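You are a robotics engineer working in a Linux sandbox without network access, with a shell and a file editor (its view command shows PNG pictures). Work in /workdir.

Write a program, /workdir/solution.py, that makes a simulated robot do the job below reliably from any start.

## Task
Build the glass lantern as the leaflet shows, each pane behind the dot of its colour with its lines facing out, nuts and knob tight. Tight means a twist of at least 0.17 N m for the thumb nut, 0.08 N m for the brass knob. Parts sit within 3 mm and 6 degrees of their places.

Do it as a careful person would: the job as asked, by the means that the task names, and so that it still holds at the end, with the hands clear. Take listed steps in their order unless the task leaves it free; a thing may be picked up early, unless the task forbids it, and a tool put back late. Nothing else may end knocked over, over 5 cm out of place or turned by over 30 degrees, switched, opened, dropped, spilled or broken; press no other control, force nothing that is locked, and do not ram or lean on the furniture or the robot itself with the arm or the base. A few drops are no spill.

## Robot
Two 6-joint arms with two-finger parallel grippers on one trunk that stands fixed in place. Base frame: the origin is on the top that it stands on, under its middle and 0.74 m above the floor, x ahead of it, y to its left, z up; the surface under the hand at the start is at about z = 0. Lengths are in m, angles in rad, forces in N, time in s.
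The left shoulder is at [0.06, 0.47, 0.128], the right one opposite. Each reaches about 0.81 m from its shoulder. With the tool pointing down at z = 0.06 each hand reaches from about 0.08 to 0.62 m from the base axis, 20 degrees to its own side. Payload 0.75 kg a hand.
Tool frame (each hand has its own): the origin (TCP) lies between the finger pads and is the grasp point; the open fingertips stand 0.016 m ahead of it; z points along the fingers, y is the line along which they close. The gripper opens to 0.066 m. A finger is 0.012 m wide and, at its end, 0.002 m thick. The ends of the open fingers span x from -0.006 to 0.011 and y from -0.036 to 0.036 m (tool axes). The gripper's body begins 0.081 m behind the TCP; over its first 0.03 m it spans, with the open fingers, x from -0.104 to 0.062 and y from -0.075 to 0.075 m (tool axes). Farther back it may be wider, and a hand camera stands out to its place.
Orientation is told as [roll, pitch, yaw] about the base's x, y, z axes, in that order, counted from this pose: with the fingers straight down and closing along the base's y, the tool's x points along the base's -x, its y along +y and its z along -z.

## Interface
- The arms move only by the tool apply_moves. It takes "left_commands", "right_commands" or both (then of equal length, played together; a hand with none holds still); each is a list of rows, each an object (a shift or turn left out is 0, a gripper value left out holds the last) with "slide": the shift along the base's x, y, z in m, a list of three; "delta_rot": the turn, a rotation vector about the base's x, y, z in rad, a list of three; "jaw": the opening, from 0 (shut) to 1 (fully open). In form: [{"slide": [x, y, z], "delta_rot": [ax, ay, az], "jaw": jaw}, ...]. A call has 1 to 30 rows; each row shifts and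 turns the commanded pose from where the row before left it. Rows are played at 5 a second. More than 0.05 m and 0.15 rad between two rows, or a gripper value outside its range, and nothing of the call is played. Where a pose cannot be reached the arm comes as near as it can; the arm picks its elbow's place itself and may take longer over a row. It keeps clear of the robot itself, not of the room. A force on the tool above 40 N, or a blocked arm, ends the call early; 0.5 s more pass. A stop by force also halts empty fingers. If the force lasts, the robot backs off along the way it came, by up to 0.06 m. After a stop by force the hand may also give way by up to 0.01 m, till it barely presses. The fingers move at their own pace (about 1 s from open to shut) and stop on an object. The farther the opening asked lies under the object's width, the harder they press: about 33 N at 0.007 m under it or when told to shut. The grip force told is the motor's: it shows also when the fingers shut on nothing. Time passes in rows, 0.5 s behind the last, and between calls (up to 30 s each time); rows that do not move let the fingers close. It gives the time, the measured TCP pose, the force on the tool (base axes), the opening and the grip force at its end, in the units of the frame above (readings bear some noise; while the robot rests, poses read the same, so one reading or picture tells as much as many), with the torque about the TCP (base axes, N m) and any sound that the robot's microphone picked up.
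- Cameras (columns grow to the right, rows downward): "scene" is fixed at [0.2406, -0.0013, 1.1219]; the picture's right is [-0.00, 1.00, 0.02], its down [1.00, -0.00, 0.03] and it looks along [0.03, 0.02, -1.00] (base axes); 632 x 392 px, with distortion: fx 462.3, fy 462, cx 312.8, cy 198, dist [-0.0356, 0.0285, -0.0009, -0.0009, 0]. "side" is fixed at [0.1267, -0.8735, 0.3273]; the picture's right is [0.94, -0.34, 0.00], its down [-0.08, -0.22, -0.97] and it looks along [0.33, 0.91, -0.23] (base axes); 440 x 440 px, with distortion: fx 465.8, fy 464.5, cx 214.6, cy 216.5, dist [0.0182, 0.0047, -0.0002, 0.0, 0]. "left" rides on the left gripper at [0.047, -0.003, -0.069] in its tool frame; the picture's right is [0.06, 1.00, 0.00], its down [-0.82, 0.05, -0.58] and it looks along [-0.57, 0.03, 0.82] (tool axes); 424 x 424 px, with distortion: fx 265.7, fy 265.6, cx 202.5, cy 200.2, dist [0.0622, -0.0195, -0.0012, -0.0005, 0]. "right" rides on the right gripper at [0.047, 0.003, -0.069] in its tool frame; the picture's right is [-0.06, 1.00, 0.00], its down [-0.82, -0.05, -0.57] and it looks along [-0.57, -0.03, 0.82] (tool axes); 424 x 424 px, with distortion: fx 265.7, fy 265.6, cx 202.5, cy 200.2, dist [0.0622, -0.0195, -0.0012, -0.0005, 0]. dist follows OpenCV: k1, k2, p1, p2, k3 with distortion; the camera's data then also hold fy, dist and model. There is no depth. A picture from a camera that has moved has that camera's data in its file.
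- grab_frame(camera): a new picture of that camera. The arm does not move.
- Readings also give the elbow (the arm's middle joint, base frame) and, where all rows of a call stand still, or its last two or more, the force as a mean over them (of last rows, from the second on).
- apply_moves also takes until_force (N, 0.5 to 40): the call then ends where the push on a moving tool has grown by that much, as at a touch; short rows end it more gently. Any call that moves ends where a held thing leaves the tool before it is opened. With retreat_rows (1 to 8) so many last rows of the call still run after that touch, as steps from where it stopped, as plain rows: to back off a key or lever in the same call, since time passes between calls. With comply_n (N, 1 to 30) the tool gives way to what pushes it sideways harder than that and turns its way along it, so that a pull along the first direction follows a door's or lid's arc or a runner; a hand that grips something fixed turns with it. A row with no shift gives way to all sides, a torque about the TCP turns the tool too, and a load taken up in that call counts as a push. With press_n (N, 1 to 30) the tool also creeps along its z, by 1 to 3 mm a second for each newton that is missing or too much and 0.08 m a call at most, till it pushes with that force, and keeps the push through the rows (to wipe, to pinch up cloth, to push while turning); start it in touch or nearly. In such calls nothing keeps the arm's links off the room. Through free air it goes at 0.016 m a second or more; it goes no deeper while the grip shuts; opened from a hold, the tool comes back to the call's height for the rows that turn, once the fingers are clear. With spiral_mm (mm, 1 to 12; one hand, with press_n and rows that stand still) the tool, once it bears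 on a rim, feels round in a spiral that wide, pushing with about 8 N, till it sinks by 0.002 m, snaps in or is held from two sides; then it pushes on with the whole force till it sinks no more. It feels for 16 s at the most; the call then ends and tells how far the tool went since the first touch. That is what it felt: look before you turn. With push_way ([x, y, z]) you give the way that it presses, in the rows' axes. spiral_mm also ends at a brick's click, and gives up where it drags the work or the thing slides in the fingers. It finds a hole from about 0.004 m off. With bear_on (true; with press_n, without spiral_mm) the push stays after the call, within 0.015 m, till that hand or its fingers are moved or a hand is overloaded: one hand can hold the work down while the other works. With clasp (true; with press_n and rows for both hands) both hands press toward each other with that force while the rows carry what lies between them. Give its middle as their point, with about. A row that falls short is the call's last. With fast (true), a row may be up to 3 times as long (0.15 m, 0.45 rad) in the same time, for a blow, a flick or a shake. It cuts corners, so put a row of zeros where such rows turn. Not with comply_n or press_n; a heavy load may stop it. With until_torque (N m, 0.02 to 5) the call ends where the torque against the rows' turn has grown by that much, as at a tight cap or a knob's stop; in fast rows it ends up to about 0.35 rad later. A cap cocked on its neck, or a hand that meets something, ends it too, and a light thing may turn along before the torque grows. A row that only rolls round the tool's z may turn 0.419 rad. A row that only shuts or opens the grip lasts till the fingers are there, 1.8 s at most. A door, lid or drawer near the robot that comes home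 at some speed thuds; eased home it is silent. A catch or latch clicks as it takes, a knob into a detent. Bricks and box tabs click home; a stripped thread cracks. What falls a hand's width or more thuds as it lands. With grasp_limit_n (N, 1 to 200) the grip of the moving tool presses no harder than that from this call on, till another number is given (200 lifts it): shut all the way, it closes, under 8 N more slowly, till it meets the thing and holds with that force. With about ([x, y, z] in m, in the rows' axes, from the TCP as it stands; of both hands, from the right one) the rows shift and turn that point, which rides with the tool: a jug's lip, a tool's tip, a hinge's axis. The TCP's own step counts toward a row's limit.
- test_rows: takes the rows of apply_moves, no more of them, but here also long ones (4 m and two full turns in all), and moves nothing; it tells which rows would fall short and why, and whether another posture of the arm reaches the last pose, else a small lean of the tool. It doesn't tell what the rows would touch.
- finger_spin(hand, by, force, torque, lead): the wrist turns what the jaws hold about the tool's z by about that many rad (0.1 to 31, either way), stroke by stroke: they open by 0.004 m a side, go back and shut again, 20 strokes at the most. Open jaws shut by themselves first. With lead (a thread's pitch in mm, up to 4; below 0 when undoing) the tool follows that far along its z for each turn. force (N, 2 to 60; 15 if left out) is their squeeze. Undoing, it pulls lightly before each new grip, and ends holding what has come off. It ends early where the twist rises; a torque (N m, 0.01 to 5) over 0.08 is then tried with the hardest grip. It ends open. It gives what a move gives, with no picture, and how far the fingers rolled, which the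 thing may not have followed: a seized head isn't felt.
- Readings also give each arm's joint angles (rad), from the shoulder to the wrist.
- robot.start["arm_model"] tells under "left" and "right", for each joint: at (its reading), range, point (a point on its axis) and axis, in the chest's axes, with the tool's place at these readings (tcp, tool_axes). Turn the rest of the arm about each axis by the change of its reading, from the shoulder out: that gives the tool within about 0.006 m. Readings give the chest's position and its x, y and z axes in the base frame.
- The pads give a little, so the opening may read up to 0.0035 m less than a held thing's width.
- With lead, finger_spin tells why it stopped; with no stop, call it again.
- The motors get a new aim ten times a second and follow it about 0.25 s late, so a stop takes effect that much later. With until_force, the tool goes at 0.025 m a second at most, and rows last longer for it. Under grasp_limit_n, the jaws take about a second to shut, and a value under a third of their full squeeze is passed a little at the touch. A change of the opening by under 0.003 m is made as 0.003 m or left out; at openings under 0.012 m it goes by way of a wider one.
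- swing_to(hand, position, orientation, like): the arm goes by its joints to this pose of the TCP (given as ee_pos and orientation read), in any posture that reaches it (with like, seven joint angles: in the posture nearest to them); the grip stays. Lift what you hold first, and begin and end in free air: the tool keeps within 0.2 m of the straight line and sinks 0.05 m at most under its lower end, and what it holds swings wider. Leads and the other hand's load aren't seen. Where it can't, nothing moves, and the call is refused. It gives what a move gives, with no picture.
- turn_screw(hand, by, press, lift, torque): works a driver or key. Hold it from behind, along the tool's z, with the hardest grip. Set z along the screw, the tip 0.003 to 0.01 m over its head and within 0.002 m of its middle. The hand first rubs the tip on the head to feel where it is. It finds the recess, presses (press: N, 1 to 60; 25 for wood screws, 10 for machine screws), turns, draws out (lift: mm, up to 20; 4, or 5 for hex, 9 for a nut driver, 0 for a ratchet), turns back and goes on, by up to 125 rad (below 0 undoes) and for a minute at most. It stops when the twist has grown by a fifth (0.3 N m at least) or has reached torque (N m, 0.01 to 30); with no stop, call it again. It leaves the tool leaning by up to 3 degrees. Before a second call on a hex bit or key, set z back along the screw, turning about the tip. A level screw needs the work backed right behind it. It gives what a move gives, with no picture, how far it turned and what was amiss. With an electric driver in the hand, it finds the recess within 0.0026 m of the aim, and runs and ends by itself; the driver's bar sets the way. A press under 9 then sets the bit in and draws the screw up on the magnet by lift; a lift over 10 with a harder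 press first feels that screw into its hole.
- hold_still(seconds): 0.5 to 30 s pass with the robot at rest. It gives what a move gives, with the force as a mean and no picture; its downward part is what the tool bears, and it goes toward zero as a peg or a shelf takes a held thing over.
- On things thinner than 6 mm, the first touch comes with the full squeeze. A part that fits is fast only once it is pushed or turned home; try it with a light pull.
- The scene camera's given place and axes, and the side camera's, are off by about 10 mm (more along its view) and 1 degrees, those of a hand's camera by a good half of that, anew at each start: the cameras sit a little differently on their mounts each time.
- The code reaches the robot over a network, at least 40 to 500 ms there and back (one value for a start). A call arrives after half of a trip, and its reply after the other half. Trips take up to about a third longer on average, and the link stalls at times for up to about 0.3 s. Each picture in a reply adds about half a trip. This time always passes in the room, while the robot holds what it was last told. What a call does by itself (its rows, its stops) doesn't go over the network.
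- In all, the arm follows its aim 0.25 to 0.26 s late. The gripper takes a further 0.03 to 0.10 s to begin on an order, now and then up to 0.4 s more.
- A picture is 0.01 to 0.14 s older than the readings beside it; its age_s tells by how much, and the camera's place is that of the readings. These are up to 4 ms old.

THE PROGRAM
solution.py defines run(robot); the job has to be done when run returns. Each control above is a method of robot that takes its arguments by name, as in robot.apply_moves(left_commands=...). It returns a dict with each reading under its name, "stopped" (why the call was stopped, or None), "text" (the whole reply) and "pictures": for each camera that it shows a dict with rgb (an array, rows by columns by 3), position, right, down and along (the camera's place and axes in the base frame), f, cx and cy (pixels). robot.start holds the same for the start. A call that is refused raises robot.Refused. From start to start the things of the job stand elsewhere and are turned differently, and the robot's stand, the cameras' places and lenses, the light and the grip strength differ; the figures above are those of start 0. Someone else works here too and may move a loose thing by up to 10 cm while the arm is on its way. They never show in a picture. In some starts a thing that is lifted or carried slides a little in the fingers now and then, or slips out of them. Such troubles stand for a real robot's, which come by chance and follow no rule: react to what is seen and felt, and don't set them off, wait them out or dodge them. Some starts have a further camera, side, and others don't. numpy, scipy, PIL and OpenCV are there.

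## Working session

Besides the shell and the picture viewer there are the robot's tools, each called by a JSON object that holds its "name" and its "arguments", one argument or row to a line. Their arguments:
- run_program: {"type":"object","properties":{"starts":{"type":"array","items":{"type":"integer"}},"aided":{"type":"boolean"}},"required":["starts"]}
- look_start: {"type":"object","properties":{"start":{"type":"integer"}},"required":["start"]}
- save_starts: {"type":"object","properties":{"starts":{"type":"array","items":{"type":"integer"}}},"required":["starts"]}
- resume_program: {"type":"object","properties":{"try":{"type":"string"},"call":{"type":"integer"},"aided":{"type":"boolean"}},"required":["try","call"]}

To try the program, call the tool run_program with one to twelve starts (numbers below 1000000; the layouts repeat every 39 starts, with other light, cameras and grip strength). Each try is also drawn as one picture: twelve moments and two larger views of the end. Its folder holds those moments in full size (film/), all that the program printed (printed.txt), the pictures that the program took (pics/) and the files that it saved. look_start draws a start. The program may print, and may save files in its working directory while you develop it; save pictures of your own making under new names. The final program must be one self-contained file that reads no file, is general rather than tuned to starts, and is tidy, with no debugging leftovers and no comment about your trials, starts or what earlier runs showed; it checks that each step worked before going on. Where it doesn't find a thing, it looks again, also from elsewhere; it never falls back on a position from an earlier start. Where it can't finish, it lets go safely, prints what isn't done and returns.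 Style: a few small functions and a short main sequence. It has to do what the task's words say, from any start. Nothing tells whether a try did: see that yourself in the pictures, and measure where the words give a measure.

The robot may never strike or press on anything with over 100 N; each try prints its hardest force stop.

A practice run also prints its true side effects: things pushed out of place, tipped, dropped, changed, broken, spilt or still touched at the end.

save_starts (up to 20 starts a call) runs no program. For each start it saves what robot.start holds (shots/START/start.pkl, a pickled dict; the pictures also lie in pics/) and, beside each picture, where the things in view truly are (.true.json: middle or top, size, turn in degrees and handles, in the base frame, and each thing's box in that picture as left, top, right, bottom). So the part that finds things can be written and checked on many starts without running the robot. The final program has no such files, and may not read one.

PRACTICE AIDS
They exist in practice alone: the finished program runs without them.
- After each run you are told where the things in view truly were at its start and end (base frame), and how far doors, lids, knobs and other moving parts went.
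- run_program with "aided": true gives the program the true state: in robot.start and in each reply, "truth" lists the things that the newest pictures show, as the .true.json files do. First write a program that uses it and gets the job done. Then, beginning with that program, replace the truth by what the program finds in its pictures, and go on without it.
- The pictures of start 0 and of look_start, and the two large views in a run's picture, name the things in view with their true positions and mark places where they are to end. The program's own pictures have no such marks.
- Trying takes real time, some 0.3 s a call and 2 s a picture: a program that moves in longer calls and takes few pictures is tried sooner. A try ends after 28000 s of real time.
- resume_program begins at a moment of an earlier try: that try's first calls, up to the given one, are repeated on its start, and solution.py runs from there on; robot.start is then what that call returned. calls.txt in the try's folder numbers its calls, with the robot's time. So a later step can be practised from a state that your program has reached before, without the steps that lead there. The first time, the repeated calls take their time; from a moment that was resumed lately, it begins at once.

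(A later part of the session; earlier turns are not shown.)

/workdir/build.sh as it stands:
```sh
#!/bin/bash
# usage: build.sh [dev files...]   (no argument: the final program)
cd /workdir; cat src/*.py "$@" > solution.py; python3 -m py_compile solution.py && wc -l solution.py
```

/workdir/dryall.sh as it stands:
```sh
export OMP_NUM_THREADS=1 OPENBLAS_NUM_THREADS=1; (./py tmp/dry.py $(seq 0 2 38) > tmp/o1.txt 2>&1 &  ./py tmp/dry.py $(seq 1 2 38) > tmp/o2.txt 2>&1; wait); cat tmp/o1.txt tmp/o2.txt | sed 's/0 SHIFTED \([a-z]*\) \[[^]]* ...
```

```bash
cd /workdir; cat src/i_base.py; cat dev/hooks.py dev/dev.py; cat tmp/dry.py; cat tmp/lenient.py tmp/p.sh
```

```text
# ---------------------------------------------------------------- the base: finding it, and bringing it within reach

STUDIES = [(0, 0, 0.3, 0.3), (0, 0, 0.6, 0.36), (1.4, 0, 0.3, 0.28), (-1.4, 0, 0.3, 0.28), (0, 0, 0, 0.25),
           (2.6, 0, 0.6, 0.28), (0.7, 1.2, 0.45, 0.27), (-0.7, -1.2, 0.45, 0.27)]
BASE_REACH = {"left": 0.535, "right": 0.465}
PULL_HEIGHT = 0.068
LANTERN_FREEDOM = [0.002, 0.002, 0.002, FIXED, FIXED, 0.01]


def spot_base(view, guess):
    """The base's pose as one view tells it, the share of its outline that was found and the information matrix."""
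    base, freedom = Part("base", guess), [0.02] * 3 + [0.1] * 3
    best = fit([view], base, guess, freedom)
    if best[1] < 0.85:
        for (_, T), turn in itertools.product(proposals(Survey([view]), "base", 3), np.arange(-3, 3) * SIXTH / 6):
            start = upright(T[:3, 3], bearing(guess[:3, 0]) + turn)
            best = max(best, fit([view], base, start, freedom, spans=(14, 8, 5, 3, 2, 2)), key=lambda x: x[1])
    T, share, information = best
    return T, share * (len(outline_in(view, base.shape, T)[0]) > 110), information


def study_pose(arm, base, azimuth, towards, lean, distance):
    target = carry(base.pose, BASE_TOP * Z)
    radial = arm.radial(target)
    T = viewpoint(arm, target, radial + azimuth, tipping(radial + towards, lean), distance)
    return arm.within_reach(lifted(T, max(0, 0.175 - T[2, 3])))


def find_base(bench):
    """Looks for the base from one place after another."""
    for arm in bench.arms:
        stations = [study_pose(arm, bench.base, *STUDIES[0])] * (bench.base in bench.parts)
        for T in stations + [survey_poses(arm, bench.surveys)[index] for index in (0, 7, 1, 8, 9, 6, 2)]:
            travel(bench, arm, T, opening=OPEN)
            T, share, _ = spot_base(snap(arm), bench.base.pose)
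            if share > LOOKS["base"].share:
                bench.parts += [bench.base] * (bench.base not in bench.parts)
                return bench.shift_lantern(upright(T[:3, 3] * [1, 1, 0], bearing(T[:3, 0])) @ inv(bench.base.pose))
    raise Trouble("the base is nowhere to be seen")


def study_base(bench):
    """Calibrates both arms on the base, and reads which rods are long and which dot is where."""
    base, views = bench.base, []
    bench.places.append(base.pose)
    for arm, study in itertools.product(bench.arms, STUDIES):
        T = study_pose(arm, base, *study)
        if arm.reaches(T) and gap(hand(T, OPEN), bench.fixtures) > 0.015:
            travel(bench, arm, T, opening=OPEN)
            view = snap(arm)
            T, share, information = spot_base(view, base.pose)
            if share > LOOKS["base"].share:
                if apart(T, base.pose) > (0.025 if len(arm.sightings) > 2 else 0.07):
                    raise Trouble("the base has moved")
                record_sighting(arm, view, T, information, len(bench.places) - 1)
                calibrate(bench.arms, bench.places)
                base.pose = bench.places[-1]
                views.append((arm, view))
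    if min(sum(owner is arm for owner, _ in views) for arm in bench.arms) < 4:
        raise Trouble("the base was not seen well enough")
    for arm, view in views:
        view.pose = arm.forward(arm.joints(view.told @ inv(arm.bracket)) + arm.offsets) @ arm.mount
        view.blinds = fingers(inv(arm.mount), OPEN)
    survey = Survey([view for _, view in views])
    if rod_lengths(survey, base) @ np.sign(np.array(ROD_TOPS) - np.mean(ROD_TOPS)) < 0:
        base.pose = base.pose @ upright(0 * Z, SIXTH)
    bench.dots = read_dots(survey, base)


def overreach(bench, spots):
    """How much farther from the shoulders the base would stand at these spots than is good for building on it."""
    return sum((arm.span(spots) - BASE_REACH[arm.side]).clip(0) for arm in bench.arms)


def lane_for(bench):
    """Points along the best way for the base, to a place where both arms reach all over it."""
    start = bench.base.pose[:3, 3] * [1, 1, 0]
    movable = [part for part in bench.parts if part.pose[2, 3] < 0.006]
    ends = CELLS[95:155:2, 285:335].reshape(-1, 1, 1, 3)
    share = np.linspace(0, 1, 21)[:, None]
    bends = np.linspace(-0.04, 0.04, 5)[:, None, None] * Y * np.minimum(1, norm(ends - start, axis=-1, keepdims=True) / 0.15)
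    lanes = start + share * (ends - start) + bends * np.sin(np.pi * share)
    room = bench.room(lanes, *movable) - BASE_RADIUS
    squeeze = 0.3 * (0.015 - room).clip(0) + 3 * (0.004 - room).clip(0)
    pole = (0.18 - norm(ends[:, 0], axis=-1)).clip(0)
    cost = (overreach(bench, ends[:, 0]) + (squeeze - squeeze[..., :1]).max(-1) + pole
            + 0.05 * norm(np.diff(lanes, axis=2), axis=-1).sum(-1))
    return lanes[np.unravel_index(np.argmin(cost), cost.shape)]


def clear_lane(bench, lane):
    """Moves the loose parts that stand in the base's way aside."""
    def from_lane(spots):
        return norm(spots[..., None, :2] - lane[:, :2], axis=-1).min(-1) - BASE_RADIUS

    for part in bench.parts:
        near = from_lane(part.pose[:3, 3])
        behind = near > apart(part.pose, bench.base.pose) - BASE_RADIUS - 0.002
        if not part.seated and part.pose[2, 3] < 0.006 and near < part.radius + 0.02 and not behind:
            owner = bench.nearer_arm(part.pose)
            shift_part(bench, part, lambda spots: 20 * (part.radius + 0.06 - from_lane(spots)).clip(0)
                       + 5 * (owner.span(spots) - 0.53).clip(0))


def pull_base(bench, shift):
    """Slides the base over the table by the rod that leads the way, gripped low so that nothing tips."""
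    base, options = bench.base, []
    for arm, rod, side, skew in itertools.product(bench.arms, RODS, (1, -1), (0, -0.25, 0.25)):
        astray = abs(wrap(bearing(base.pose[:3, :3] @ rod) - bearing(shift)))
        T = pose(carry(base.pose, rod + PULL_HEIGHT * Z), tool_axes(bearing(shift) + side * np.pi / 2 + skew))
        if astray < SIXTH:
            cost = sum(strain(arm, G, 0.1) for G in (T, pose(shift) @ T)) + crowding(bench, base, pose(shift) @ T, 0.026)
            options.append((cost + 2 * astray + abs(skew) + crowding(bench, None, T, 0.026), arm, inv(base.pose) @ T))
    cost, arm, hold = min(options, key=lambda option: option[0])
    if cost == np.inf:
        raise Trouble("no hand can get at the base's rods")
    travel(bench, arm, arm.within_reach(lifted(base.pose @ hold, 0.11), carry(base.pose @ hold, 0.075 * -Z)), opening=0.026)
    for height in (0.075, 0.035, 0):
        base.pose, share = refit(bench, [snap(arm)], base, LANTERN_FREEDOM, None, [0.008] * 3, [base.pose])
        if share < 0.5:
            raise Trouble("the base is no longer where it was seen")
        arm.go(arm.within_reach(lifted(base.pose @ hold, height)), stride=0.012)
    arm.jaws(0, 33)
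    start, lag = arm.tcp, np.zeros(3)
    for share in (0.4, 1):
        arm.go(pose(share * shift + lag) @ start, stride=0.008, learn=0)
        lag = 0.8 * (share * shift + (start - arm.tcp)[:3, 3]) * [1, 1, 0]
    arm.relax()
    bench.shift_lantern(pose((arm.tcp - start)[:3, 3] * [1, 1, 0]))
    arm.jaws(0.03)
    rise(arm, 0.11)


def place_base(bench):
    """Step one: the base stands where both arms reach it, and both are calibrated on it there."""
    find_base(bench)
    study_base(bench)
    take_stock(bench)
    for pulls in range(7):
        lane = lane_for(bench)
        if norm(lane[-1] - lane[0]) < 0.012 or overreach(bench, lane[0]) < overreach(bench, lane[-1]) + 0.005:
            break
        clear_lane(bench, lane)
        ahead = lane[norm(lane - lane[0], axis=1) < 0.08][-1]
        pull_base(bench, ahead - lane[0])
        find_base(bench)
    if pulls:
        study_base(bench)
        take_stock(bench)
    bench.base.shape = Shape(rods_outline, *SHAPES["base"].solids)


# ================================================================ DEV
import pickle, base64, traceback, time, copy, zlib
np.set_printoptions(precision=4, suppress=True, linewidth=170)
LOG = []; REPLIES = []; CALLS = [0]
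MM = np.array([1e3, 1e3, 1e3, 57.3, 57.3, 57.3])


class Proxy:
    def __init__(s, robot):
        s._r = robot; s.start = robot.start; s.Refused = robot.Refused

    def __getattr__(s, name):
        if name.startswith('__'): raise AttributeError(name)
        f = getattr(s._r, name)

        def call(**kw):
            r = f(**kw); CALLS[0] += 1
            q = dict(r); q['pictures'] = {k: dict(p, rgb=cv2.imencode('.png', p['rgb'])[1]) for k, p in (r.get('pictures') or {}).items()}
            REPLIES.append((CALLS[0], name, kw, q))
            if r.get('stopped'): print('  [%d] STOP' % CALLS[0], name, r['stopped'])
            return r
        return call


def note(kind, **kw):
    LOG.append(dict(kind=kind, call=CALLS[0], **kw))


def dump(robot):
    pickle.dump(dict(log=LOG, replies=REPLIES, start=dict(robot.start)), open('log.pkl', 'wb'))


def truth(robot, word):
    return [(np.array(t['centre']), np.radians(t['yaw']), t['name']) for t in robot.start['truth'] if word in t['name']]


class _P(pickle.Pickler):
    def persistent_id(s, o):
        if isinstance(o, Proxy): return 'robot'
        if isinstance(o, type) and o.__name__ in ('Arm', 'Part', 'View', 'Bench', 'Solid', 'Shape') and globals().get(o.__name__) is o: return 'class ' + o.__name__
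        if isinstance(o, np.ndarray) and o.size > 20000: return 'none'
        return None


def checkpoint(name, state):
    import io
    f = io.BytesIO(); _P(f).dump(state); note('checkpoint', name=name, blob=zlib.compress(f.getvalue()))
    print('== checkpoint', name, 'call', CALLS[0])


def restore(robot, blob):
    import io
    u = pickle.Unpickler(io.BytesIO(zlib.decompress(blob)))
    u.persistent_load = lambda k: robot if k == 'robot' else None if k == 'none' else globals()[k[6:]]
    return u.load()


import sys as _sys
SKIP = globals().get('SKIP', ())
_O = {k: globals()[k] for k in 'run snap refit line_up plan spot_base read_table roll tighten find_lantern lane_for install shift_part study_base see_seated leave recover close_in adjust post_watcher lines_on match'.split()}


def err(G, T):
    return (np.r_[T[:3, 3] - G[:3, 3], six_of(T @ inv(G))[3:]] * MM).round(1)


def force(a):
    return np.round(a.reply[a.side + '_ft_force'], 1)


def snap(arm):
    v = _O['snap'](arm); note('view', tag=_sys._getframe(1).f_code.co_name, side=arm.side, q=arm.q, pose=v.pose, tcp=arm.tcp, opening=arm.opening); v.entry = LOG[-1]
    return v


def caller(n=2):
    f = _sys._getframe(n)
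    while f.f_code.co_name in ('see_seated', 'see_offset', '<lambda>', 'match'): f = f.f_back
    return f.f_code.co_name


def refit(bench, views, part, *a, **k):
    T, share = _O['refit'](bench, views, part, *a, **k); tag = _sys._getframe(1).f_code.co_name[4:] + '/' + caller(3)
    n = [len(outline_in(view, part.shape, T, solids_of(p for p in bench.parts if p is not part))[0]) for view in views]
    note('fit', tag=tag, what=part.kind, T0=part.pose, T=T, share=share, n=n, view=views[0].entry, args=a, parts=[(p.kind, p.pose) for p in bench.parts if p is not part])
    print('  %d fit %s %s %.2f n%s' % (CALLS[0], tag, part.kind, share, n), *err(part.pose, T))
    return T, share


def adjust(views, parts, *a, **k):
    hits, H = _O['adjust'](views, parts, *a, **k); LAST[:] = hits
    return hits, H
LAST = []


def match(bench, views, body):
    part = body.things[0]; T0, B0, W0 = part.pose, bench.base.pose, views[1].pose; before = [(p.kind, p.pose, p.seated) for p in bench.parts]
    try: return _O['match'](bench, views, body)
    finally:
        S = locate(bench, part.seat); s, t = offset_of(part, S); hits = np.concatenate(LAST[1:]); M = upright(carry(S, part.seat.entry * Z))
        note('match', tag=caller(), what=part.kind, name=part.seat.name, index=bench.parts.index(part), before=before, after=[(p.kind, p.pose, p.seated) for p in bench.parts], W0=W0, body=body[1:], seat=S, entry=part.seat.entry,
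             views=[v.entry for v in views], poses=[v.pose for v in views], blinds=[[b.planes for b in v.blinds] for v in views], share=share_of(LAST[0]), lshare=share_of(hits))
        print('  %d M %s %.2f/%d L %.2f/%d' % (CALLS[0], caller(), share_of(LAST[0]), len(LAST[0]), share_of(hits), len(hits)), 'off', *(s * 1e3).round(1), '%.1f' % np.degrees(t), 'tilt', *err(S, part.pose)[3:5],
              '| part', *err(T0, part.pose)[:3], '| base', *err(B0, bench.base.pose)[[0, 1, 2, 5]], '| cam', *err(M, views[1].pose @ inv(W0) @ M)[:3])


def post_watcher(bench, arm, part):
    t = time.time(); _O['post_watcher'](bench, arm, part); w = bench.watcher; d = carry(locate(bench, part.seat), part.seat.entry * Z) - (w.tcp @ w.mount)[:3, 3]
    print('  %d WATCH %s d %.3f dip %.2f skew %.2f along %.2f lean %.2f' % (CALLS[0], w.side, norm(d), -np.arcsin(d[2] / norm(d)), wrap(bearing(d) - w.radial(part.pose[:3, 3])), heading(bearing(d)) @ arm.tcp[:3, 0], norm(lean_of(w.tcp))), '(%.1fs)' % (time.time() - t))


def lines_on(view, T):
    m = _O['lines_on'](view, T); print('  %d LINES %.3f facing %.0f' % (CALLS[0], m, np.degrees(bearing(T[:3, 1])))); note('lines', view=view.entry, T=T, mark=m)
    return m


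def spot_base(view, guess):
    T, share, H = _O['spot_base'](view, guess); print('  %d spot %.2f' % (CALLS[0], share), *err(guess, T), 'at', T[:2, 3].round(3))
    note('fit', tag='spot', what='base', T0=guess, T=T, share=share, n=0, view=view.entry, parts=[])
    return T, share, H


def study_base(bench):
    _O['study_base'](bench); print('%d STUDIED' % CALLS[0], bench.base.pose[:2, 3], '%.0f' % np.degrees(bearing(bench.base.pose[:3, 0])), bench.dots)
    note('cal', cal=[(a.offsets, a.mount, a.bracket) for a in bench.arms], base=bench.base.pose)


def read_table(bench, survey):
    t = time.time()
    note('survey', views=[v.entry for v in survey.views], seated=[(p.kind, p.pose, p.colour) for p in bench.parts if p.seated]); e = LOG[-1]
    _O['read_table'](bench, survey)
    e['found'] = [(p.kind, p.pose, p.colour) for p in bench.parts if not p.seated]
    print('%d STOCK' % CALLS[0], {k: len(bench.loose(k)) + len(bench.seated(k)) - l.count for k, l in LOOKS.items() if len(bench.loose(k)) + len(bench.seated(k)) != l.count} or 'complete', '%.0fs' % (time.time() - t),
          *['%s(%d,%d,%d)' % (p.kind, *p.pose[:3, 3] * 1e3) for p in bench.parts if not p.seated and p.kind not in ('post', 'pane')])


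def line_up(bench, arm, probe):
    h = _O['line_up'](bench, arm, probe); seat = arm.held.seat; S = locate(bench, seat); s, t = offset_of(arm.held, S)
    print('  %d LINED probe' % CALLS[0], probe[:2].round(1), 'off', ((s - Z * seat.entry) * 1e3).round(2), 'turn %.1f' % np.degrees(t), 'tilt', err(S, arm.held.pose)[3:5], force(arm))
    return h


def plan(bench, part, *a):
    t = time.time(); w = _O['plan'](bench, part, *a)
    if w.arm: print('  %d plan %s %s %s cost %.2f lean %.2f q5 %.2f -> %.2f  (%.1fs)' % (CALLS[0], part.kind, part.colour or '', w.arm.side, w.cost, w.hold[2, 0], w.arm.joints(part.pose @ w.hold)[5], w.arm.joints(w.seat @ w.hold)[5], time.time() - t))
    else: print('  %d plan none' % CALLS[0], part.kind)
    return w


def roll(arm, angle, push, **k):
    q, T = arm.q, arm.tcp; ok = _O['roll'](arm, angle, push, **k)
    print('  %d roll %.2f did %.2f' % (CALLS[0], angle, arm.q[5] - q[5]), 'moved', ((arm.tcp - T)[:3, 3] * 1e3).round(1), 'torque %.2f' % arm.reply[arm.side + '_wrist_torque'][2], force(arm), arm.opening)
    return ok


def tighten(arm, stroke, thread):
    c = CALLS[0]; ok = _O['tighten'](arm, stroke, thread)
    print('  %d TIGHT' % CALLS[0], ok, 'push %.0f' % thread.push, 'torques', *['%.2f' % q[arm.side + '_wrist_torque'][2] for n, _, _, q in REPLIES[c:]], force(arm))
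    return ok


def find_lantern(bench, survey):
    T = bench.base.pose; t = time.time(); _O['find_lantern'](bench, survey); print('  %d LANTERN' % CALLS[0], *err(T, bench.base.pose), '%.0fs' % (time.time() - t))


def close_in(bench, arm, part, hold, *a):
    try: _O['close_in'](bench, arm, part, hold, *a)
    finally: print('  %d grip %s opening %.4f' % (CALLS[0], part.kind, arm.opening), 'off', *err(np.eye(4), inv(part.pose @ hold) @ arm.tcp)[:3], 'h %.1f' % (offset_of(part, locate(bench, part.seat))[0][2] * 1e3) if part.seated else '')


def see_seated(bench, arm, part):
    share = _O['see_seated'](bench, arm, part)
    if _sys._getframe(1).f_code.co_name == 'leave':
        s, t = offset_of(part, locate(bench, part.seat)); print('%d RESULT' % CALLS[0], part.seat.name, (s * 1e3).round(1), '%.1f deg, share %.2f' % (np.degrees(t), share))
    return share


def lane_for(bench):
    l = _O['lane_for'](bench); print('%d LANE' % CALLS[0], l[0, :2].round(3), l[10, :2].round(3), l[-1, :2].round(3), 'over %.3f -> %.3f' % (overreach(bench, l[0]), overreach(bench, l[-1])), 'room %.3f' % (bench.room(l, *[p for p in bench.parts if p.pose[2, 3] < .006]).min() - BASE_RADIUS))
    return l


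def shift_part(bench, part, *a):
    p = part.pose[:2, 3].copy(); _O['shift_part'](bench, part, *a); print('%d SHIFTED' % CALLS[0], part.kind, p.round(3), part.pose[:2, 3].round(3))


def install(bench, seat):
    if seat.kind in SKIP: return
    print('%d ----' % CALLS[0], seat.name); _O['install'](bench, seat)


def recover(bench):
    print('%d RECOVER' % CALLS[0]); _O['recover'](bench)


def run(robot):
    robot = Proxy(robot)
    try: _O['run'](robot)
    except Exception: traceback.print_exc(file=_sys.stdout, limit=-4)
    dump(robot)
    print('%d END' % CALLS[0], ' ' * 1500)
import dev.dry


def leave(bench, arm, part):
    try: _O['leave'](bench, arm, part)
    except Trouble as t:
        print('LEAVE-FAIL', t); part.seated = True; part.pose = locate(bench, part.seat)
p () { awk -v a=$2 -v b=$3 '{n=$1; gsub(/[\[\]]/,"",n); if (n+0>=a && n+0<=b || $1=="Trouble:" && last>=a && last<=b) print; if (n+0>0) last=n+0}' runs/${R:-027}_start$1/printed.txt | sed 's/(the readings.*//; s/; the commanded.*//; s/ \+/ /g; s/ -0\.0\b/ 0/g; s/ 0\.0\b/ 0/g; s/ fit / /; s/ | base.*//' | cut -c1-${W:-130}; }
o () { grep -E "^[0-9]+ (RESULT|RECOVER|END)|Trouble|STOP|LEAVE|Not done" runs/${R:-027}_start$1/printed.txt | sed 's/; the commanded.*//; s/ \+/ /g; s/ deg, share//; s/RESULT //' | cut -c1-110 | tr '\n' ';'; echo; }
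```

```bash
cd /workdir; cat dev/dry.py; ./build.sh dev/hooks.py dev/dev.py; time ./py tmp/dry.py 2
```

```text
"""Kinematic dry run with stubbed vision: checks planning and the code paths."""
from dev.lab import *
import json, io, contextlib, time
KIND={'post':('post',.053,np.pi),'pane':('pane',.05,np.pi),'cup':('cup',.016,0),'votive':('candle',.025,0),'top ring':('ring',.004,0),'nut':('nut',.006,0),'cap':('cap',.0222,0),'knob':('knob',.0147,0)}
def things(n):
    th={}
    for f in glob.glob(f'shots/{n}/pics/000_*.true.json'):
        for t in json.load(open(f))['things']: th[t['name'],tuple(t['centre'])]=t
    return list(th.values())
class Fake:
    Refused=RuntimeError
    def __init__(m,n):
        m.start=pickle.load(open(f'shots/{n}/start.pkl','rb')); m.arms={k:Arm(m,k) for k in ('left','right')}
        m.C={k:a.forward(a.aim) for k,a in m.arms.items()}; m.open=dict(left=.066,right=.066); m.width=.02; m.strokes=0; m.torque=0; m.calls=0; m.rows=0; m.floor=None
    def reply(m,stopped=None):
        r=dict(stopped=stopped,text='')
        for k,a in m.arms.items():
            T=a.forward(a.q); r.update({k+'_ee_pos':T[:3,3],k+'_orientation':Rotation.from_matrix(T[:3,:3]@DOWN).as_euler('xyz'),k+'_gripper_width':m.open[k],k+'_wrist_torque':[0,0,m.torque],k+'_ft_force':[0,0,0],k+'_finger_force':0})
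        return r
    def apply_moves(m,left_commands=None,right_commands=None,until_torque=None,grasp_limit_n=None):
        k='left' if left_commands else 'right'; a=m.arms[k]; rows=left_commands or right_commands; assert len(rows)<=30; m.calls+=1; m.rows+=len(rows)
        for row in rows:
            sl,dr=np.array(row.get('slide',[0,0,0.])),np.array(row.get('delta_rot',[0,0,0.])); assert norm(sl)<=.05 and norm(dr)<=.15
            if 'jaw' in row: assert 0<=row['jaw']<=1; m.open[k]=row['jaw']*.066 or m.width-.002; m.torque=0
            m.C[k]=pose(m.C[k][:3,3]+sl,rot(dr)@m.C[k][:3,:3]); aim=a.joints(m.C[k])
            if norm(a.wrist(m.C[k]))>.6055 or (aim<JOINT_LOW-.1).any() or (aim>JOINT_HIGH+.1).any(): print('UNREACHABLE',k,aim.round(2),norm(a.wrist(m.C[k])))
            sag,band=friction(a.q); e=aim-sag-a.q; q=a.q+e-np.clip(e,-band,band)
            if m.floor: q[:5]=a.q[:5]
            a.q=q
        m.torque*=1.4
        if until_torque:
            m.strokes+=1
            if m.strokes%5==0: m.torque=.1; m.C[k]=a.forward(a.resting_aim); return m.reply('torque')
        return m.reply()
def dry(n):
    R=Fake(n); th=things(n); O=s._O
    def snap(arm):
        class V: pose=arm.tcp@arm.mount; blinds=[]
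        R.calls+=1; return V
    def find_base(b):
        if b.base not in b.parts:
            t=[t for t in th if 'base' in t['name']][0]; b.base.pose=upright(np.array(t['centre'])*[1,1,0],np.radians(t['yaw'])-np.pi/2); b.parts.append(b.base)
    def study_base(b):
        b.dots=COLOURS
        for arm,st in itertools.product(b.arms,STUDIES):
            T=study_pose(arm,b.base,*st)
            if arm.reaches(T) and gap(hand(T,OPEN),b.fixtures)>.015: travel(b,arm,T,opening=OPEN)
    def read_table(b,_):
        if len(b.parts)>1: return
        b.walls=[box((.69,.8),(-1,1),(0,.7))]
        for t in th:
            for w,(kind,h,y) in KIND.items():
                if t['name'].endswith(w) or w=='votive' and w in t['name']: b.parts.append(Part(kind,upright(np.array(t['centre'][:2]+[t['foot_top_z'][0]]),np.radians(t['yaw'])+y),t['name'].split()[0] if kind=='pane' else None))
        rng=np.random.default_rng(n); P=sorted(b.loose('post'),key=lambda p:p.pose[:3,3]@b.loose('post')[0].pose[:3,0])[-3:]
        for p in P: b.parts.append(Part('nut',pose(carry(p.pose,np.array([.057,0,0])))))
        mask=np.zeros(CELLS.shape[:2],bool)
        for p in b.loose('pane'): l=carry(inv(p.pose),CELLS); mask|=(abs(l[...,0])<.044)&(abs(l[...,1])<.025)
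        for p in b.loose('post'): l=carry(inv(p.pose),CELLS); mask|=(abs(l[...,0]+.02)<.06)&(abs(l[...,1])<.032)
        for p in b.loose('ring'): l=carry(inv(p.pose),CELLS); mask|=norm(l[...,:2],axis=2)<.1
        b.clutter=CELL*ndimage.distance_transform_edt(~mask)
        for kind in ('cap','knob'):
            while 1:
                p=np.array([rng.uniform(.15,.665),rng.uniform(-.47,-.05),0])
                if b.room(p[None])[0]>(.03 if p[0]>.62 else .07) and norm(p-[.06,-.47,0])<.64: b.parts.append(Part(kind,pose(p))); break
        print('missing',{k:l.count-len(b.loose(k)) for k,l in LOOKS.items() if k!='base' and l.count!=len(b.loose(k))})
    def close_in(b,arm,part,*a): R.width=HANDLING[part.kind].width; return close0(b,arm,part,*a)
    def roll(*a,**k):
        R.floor=True; r=roll0(*a,**k); return r
    def match(b,v,body):
        p=body.things[0]
        if p.seated: p.pose=locate(b,p.seat)
        return 1.
    def let_go(arm): R.floor=False; return let0(arm)
    def install(b,seat):
        if [p for p in b.loose(seat.kind) if p.colour==seat.colour]: return inst0(b,seat)
        if seat.anchor!='cap' and seat.kind in('ring','cap'): p=Part(seat.kind,locate(b,seat)); p.seated=True; p.seat=seat; b.parts.append(p)
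    s.snap,s.find_base,s.study_base,s.read_table,s.Survey,s.close_in,s.roll,s.let_go,s.install=snap,find_base,study_base,read_table,lambda v:None,close_in,roll,let_go,install
    s.refit=lambda b,v,part,*a,**k:(part.pose,1.); s.match=match; s.lines_on=lambda v,T:T[1,1]
    s.CALLS[0]=0; O['run'](R); print('calls',R.calls,'rows',R.rows)
close0,roll0,let0,inst0=s.close_in,s.roll,s.let_go,s.install
if __name__=='__main__' or True:
    for n in map(int,sys.argv[1:]):
        f=io.StringIO(); t=time.time()
        with contextlib.redirect_stdout(f):
            try: dry(n)
            except Exception: import traceback; traceback.print_exc(file=f,limit=-4)
        open(f'tmp/dry{n}.txt','w').write(f.getvalue())
        print(n,'%.0fs'%(time.time()-t),*[l for l in f.getvalue().splitlines() if not l.startswith(('  0','0 ')) or 'SHIFT' in l],sep=' | ')
2088 solution.py
2 | 17s | missing {} | 0 SHIFTED nut [0.231 0.203] [0.11  0.068] | 0 SHIFTED nut [0.221 0.267] [0.11  0.068] | calls 944 rows 6398
real	0m17.447s
user	0m17.116s
sys	0m0.284s
```

```bash
cd /workdir; time bash dryall.sh; cat dev/lab.py | head -120
```

```text
0 14s nut calls 935;2 17s nut nut calls 944;4 15s cup knob calls 955;6 17s cup candle knob nut nut calls 1020;8 14s nut calls 932;10 16s nut calls 926;12 14s nut knob calls 958;14 16s candle nut nut calls 966;16 16s cup nut knob calls 986;18 15s cup nut knob calls 965;20 13s knob nut calls 957;22 14s nut calls 910;24 15s nut calls 931;26 16s candle nut knob calls 946;28 14s cup nut calls 946;30 14s cup nut calls 938;32 16s nut knob calls 937;34 15s cup nut calls 960;36 14s nut calls 934;38 15s nut knob calls 945;1 16s nut nut calls 925;3 15s nut nut calls 923;5 14s candle nut calls 946;7 13s nut calls 828;9 18s candle nut calls 976;11 14s nut knob calls 945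;13 15s knob nut nut calls 967;15 16s nut nut knob calls 937;17 14s nut nut calls 924;19 15s nut knob calls 854;21 16s nut nut knob calls 945;23 15s nut nut knob calls 937;25 18s candle nut nut knob calls 994;27 16s nut calls 935;29 15s cup nut calls 939;31 14s nut calls 925;33 17s cup nut nut knob calls 989;35 13s nut calls 921;37 14s nut knob calls 934;
import pickle, glob, numpy as np, cv2, sys
import solution as s
from solution import *
from tools import *
np.set_printoptions(precision=4, suppress=True, linewidth=170)
MM = np.array([1e3, 1e3, 1e3, 57.3, 57.3, 57.3])
class Run:
    def __init__(r, d):
        G = pickle.load(open(glob.glob(f'runs/{d}*/log.pkl')[0] if not d.endswith('.pkl') else d, 'rb')) if 'start' not in d else pickle.load(open(f'runs/{d}/log.pkl','rb'))
        r.log = G['log']; r.start = G['start']; r.replies = {n: (name, kw, q) for n, name, kw, q in G['replies']}
    def picture(r, call):
        p = dict(list(r.replies[call][2]['pictures'].values())[0]); p['rgb'] = cv2.imdecode(p['rgb'], 1); return p
    def notes(r, kind, **kw): return [e for e in r.log if e['kind'] == kind and all(e.get(k) == v for k, v in kw.items())]
def canvas(v, sc=2, gamma=.7):
    return cv2.resize((255 * (v.image[..., ::-1].clip(0,255) / 255.) ** gamma).astype(np.uint8), None, fx=sc, fy=sc, interpolation=cv2.INTER_CUBIC)
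def dots(im, uv, sc=2, col=(0, 255, 0), r=.9):
    for p in uv:
        if np.all(np.abs(p) < 2000): cv2.circle(im, tuple(int(x) for x in ((p + .5) * sc - .5) * 16), int(16*r), col, -1, cv2.LINE_AA, 4)
    return im
def overlay(v, shape, T, sc=2, im=None, col=(0,255,0)):
    return dots(canvas(v, sc) if im is None else im, outline_in(v, shape, T)[1], sc, col)
def zoom(v, centre, half, size=400, gamma=.7, marks=()):
    c = v.project(np.array(centre)); k = size / (2 * half)
    A = np.array([[k, 0, size / 2 - k * c[0]], [0, k, size / 2 - k * c[1]]])
    im = cv2.warpAffine((255 * (v.image[..., ::-1].clip(0,255) / 255.) ** gamma).astype(np.uint8), A, (size, size), flags=cv2.INTER_CUBIC)
    for uv, col in zip(marks, [(0,255,0),(255,0,255),(255,255,0)]):
        for p in uv @ A[:, :2].T + A[:, 2]:
            if np.all(np.abs(p) < 2000): cv2.circle(im, tuple(int(x) for x in p * 16), 18, col, -1, cv2.LINE_AA, 4)
    return im
def Vw(r,e):
    v=View(r.picture(e['call']));v.pose=e['pose'];v.blinds=fingers(inv(e['pose'])@e['tcp'],e['opening']);return v
def showfits(r,F,size=300,cols=5,out='tmp/m1.png',half=None):
    ims=[];labs=[]
    for f in F:
        v=Vw(r,f['view']);p=Part(f['what'],f['T']);o=solids_of([Part(*x) for x in f['parts']]);uv=outline_in(v,p.shape,p.pose,o)[1]
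        al=outline_in(v,p.shape,p.pose)[1] if len(uv)<3 else uv
        lo,hi=(al.min(0),al.max(0)) if len(al) else (np.zeros(2),np.ones(2)*424);c=(lo+hi)/2;P=v.pose[:3,3]+v.rays(c[None])[0]*.1
        ims.append(zoom(v,P,half or max((hi-lo).max()*.62,25),size,marks=[uv]));labs.append('%d %s %s'%(f['call'],f['tag'],f['what']))
    montage(ims,out,cols,labels=labs)
def survey_views(r):
    cal=r.notes('cal')[0]
    class R: start=r.start
    b=Bench(R)
    for a,(o,m,br) in zip(b.arms,cal['cal']): a.offsets,a.mount,a.bracket=o,m,br
    b.base=Part('base',cal['base']); b.parts.append(b.base)
    V={}
    for e in r.notes('view'):
        v=View(r.picture(e['call'])); a=b.arms[e['side']=='right']; v.told=v.pose; v.arm=a; v.raw=e['pose']
        tcp=a.forward(a.joints(v.told@inv(a.bracket))+a.offsets); v.pose=tcp@a.mount; v.blinds=fingers(tcp,e['opening']); v.call=e['call']
        V.setdefault(e['tag'],[]).append(v)
    return b,V
def pair(r,m):
    V=[]
    for e,P,B in zip(m['views'],m['poses'],m['blinds']):
        v=View(r.picture(e['call'])); v.pose=P; v.blinds=[]
        for pl in B: b=copy.copy(FINGER); b.planes=pl; v.blinds.append(b)
        V.append(v)
    return V
def partsof(m,key='after'):
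    P=[]
    for k,T,st in m[key]:
        p=Part(k,T); p.seated=st
        if k=='base': p.shape=Shape(rods_outline,*SHAPES['base'].solids)
        P.append(p)
    return P
def showmatch(r,M,size=450,cols=4,half=(.07,.09),which=(0,1),marks=True,out='tmp/m1.png',dz=0):
    ims=[];labs=[]
    for m in M:
        P=partsof(m); part=P[m['index']]; c=carry(m['seat'],(m['entry']+dz)*Z)
        for i,v in enumerate(pair(r,m)):
            if i not in which: continue
            U=[outline_in(v,p.shape,p.pose,solids_of(q for q in P if q is not p))[1] for p in [part]+[p for p in P if p.seated and p is not part and p.kind in('base','post','ring','cap')]]
            ims.append(zoom(v,c,min(212,half[i]*265/norm(v.pose[:3,3]-c)),size,marks=[U[0],np.vstack(U[1:])] if marks else [])); labs.append('%d %s %s'%(m['call'],m['tag'],m['name']))
    montage(ims,out,cols,labels=labs)
real	4m59.771s
user	9m38.190s
sys	0m4.267s
```

```bash
cd /workdir; cp -r src src_029; ./build.sh dev/hooks.py dev/dev.py tmp/lenient.py
```

```text
2094 solution.py
```

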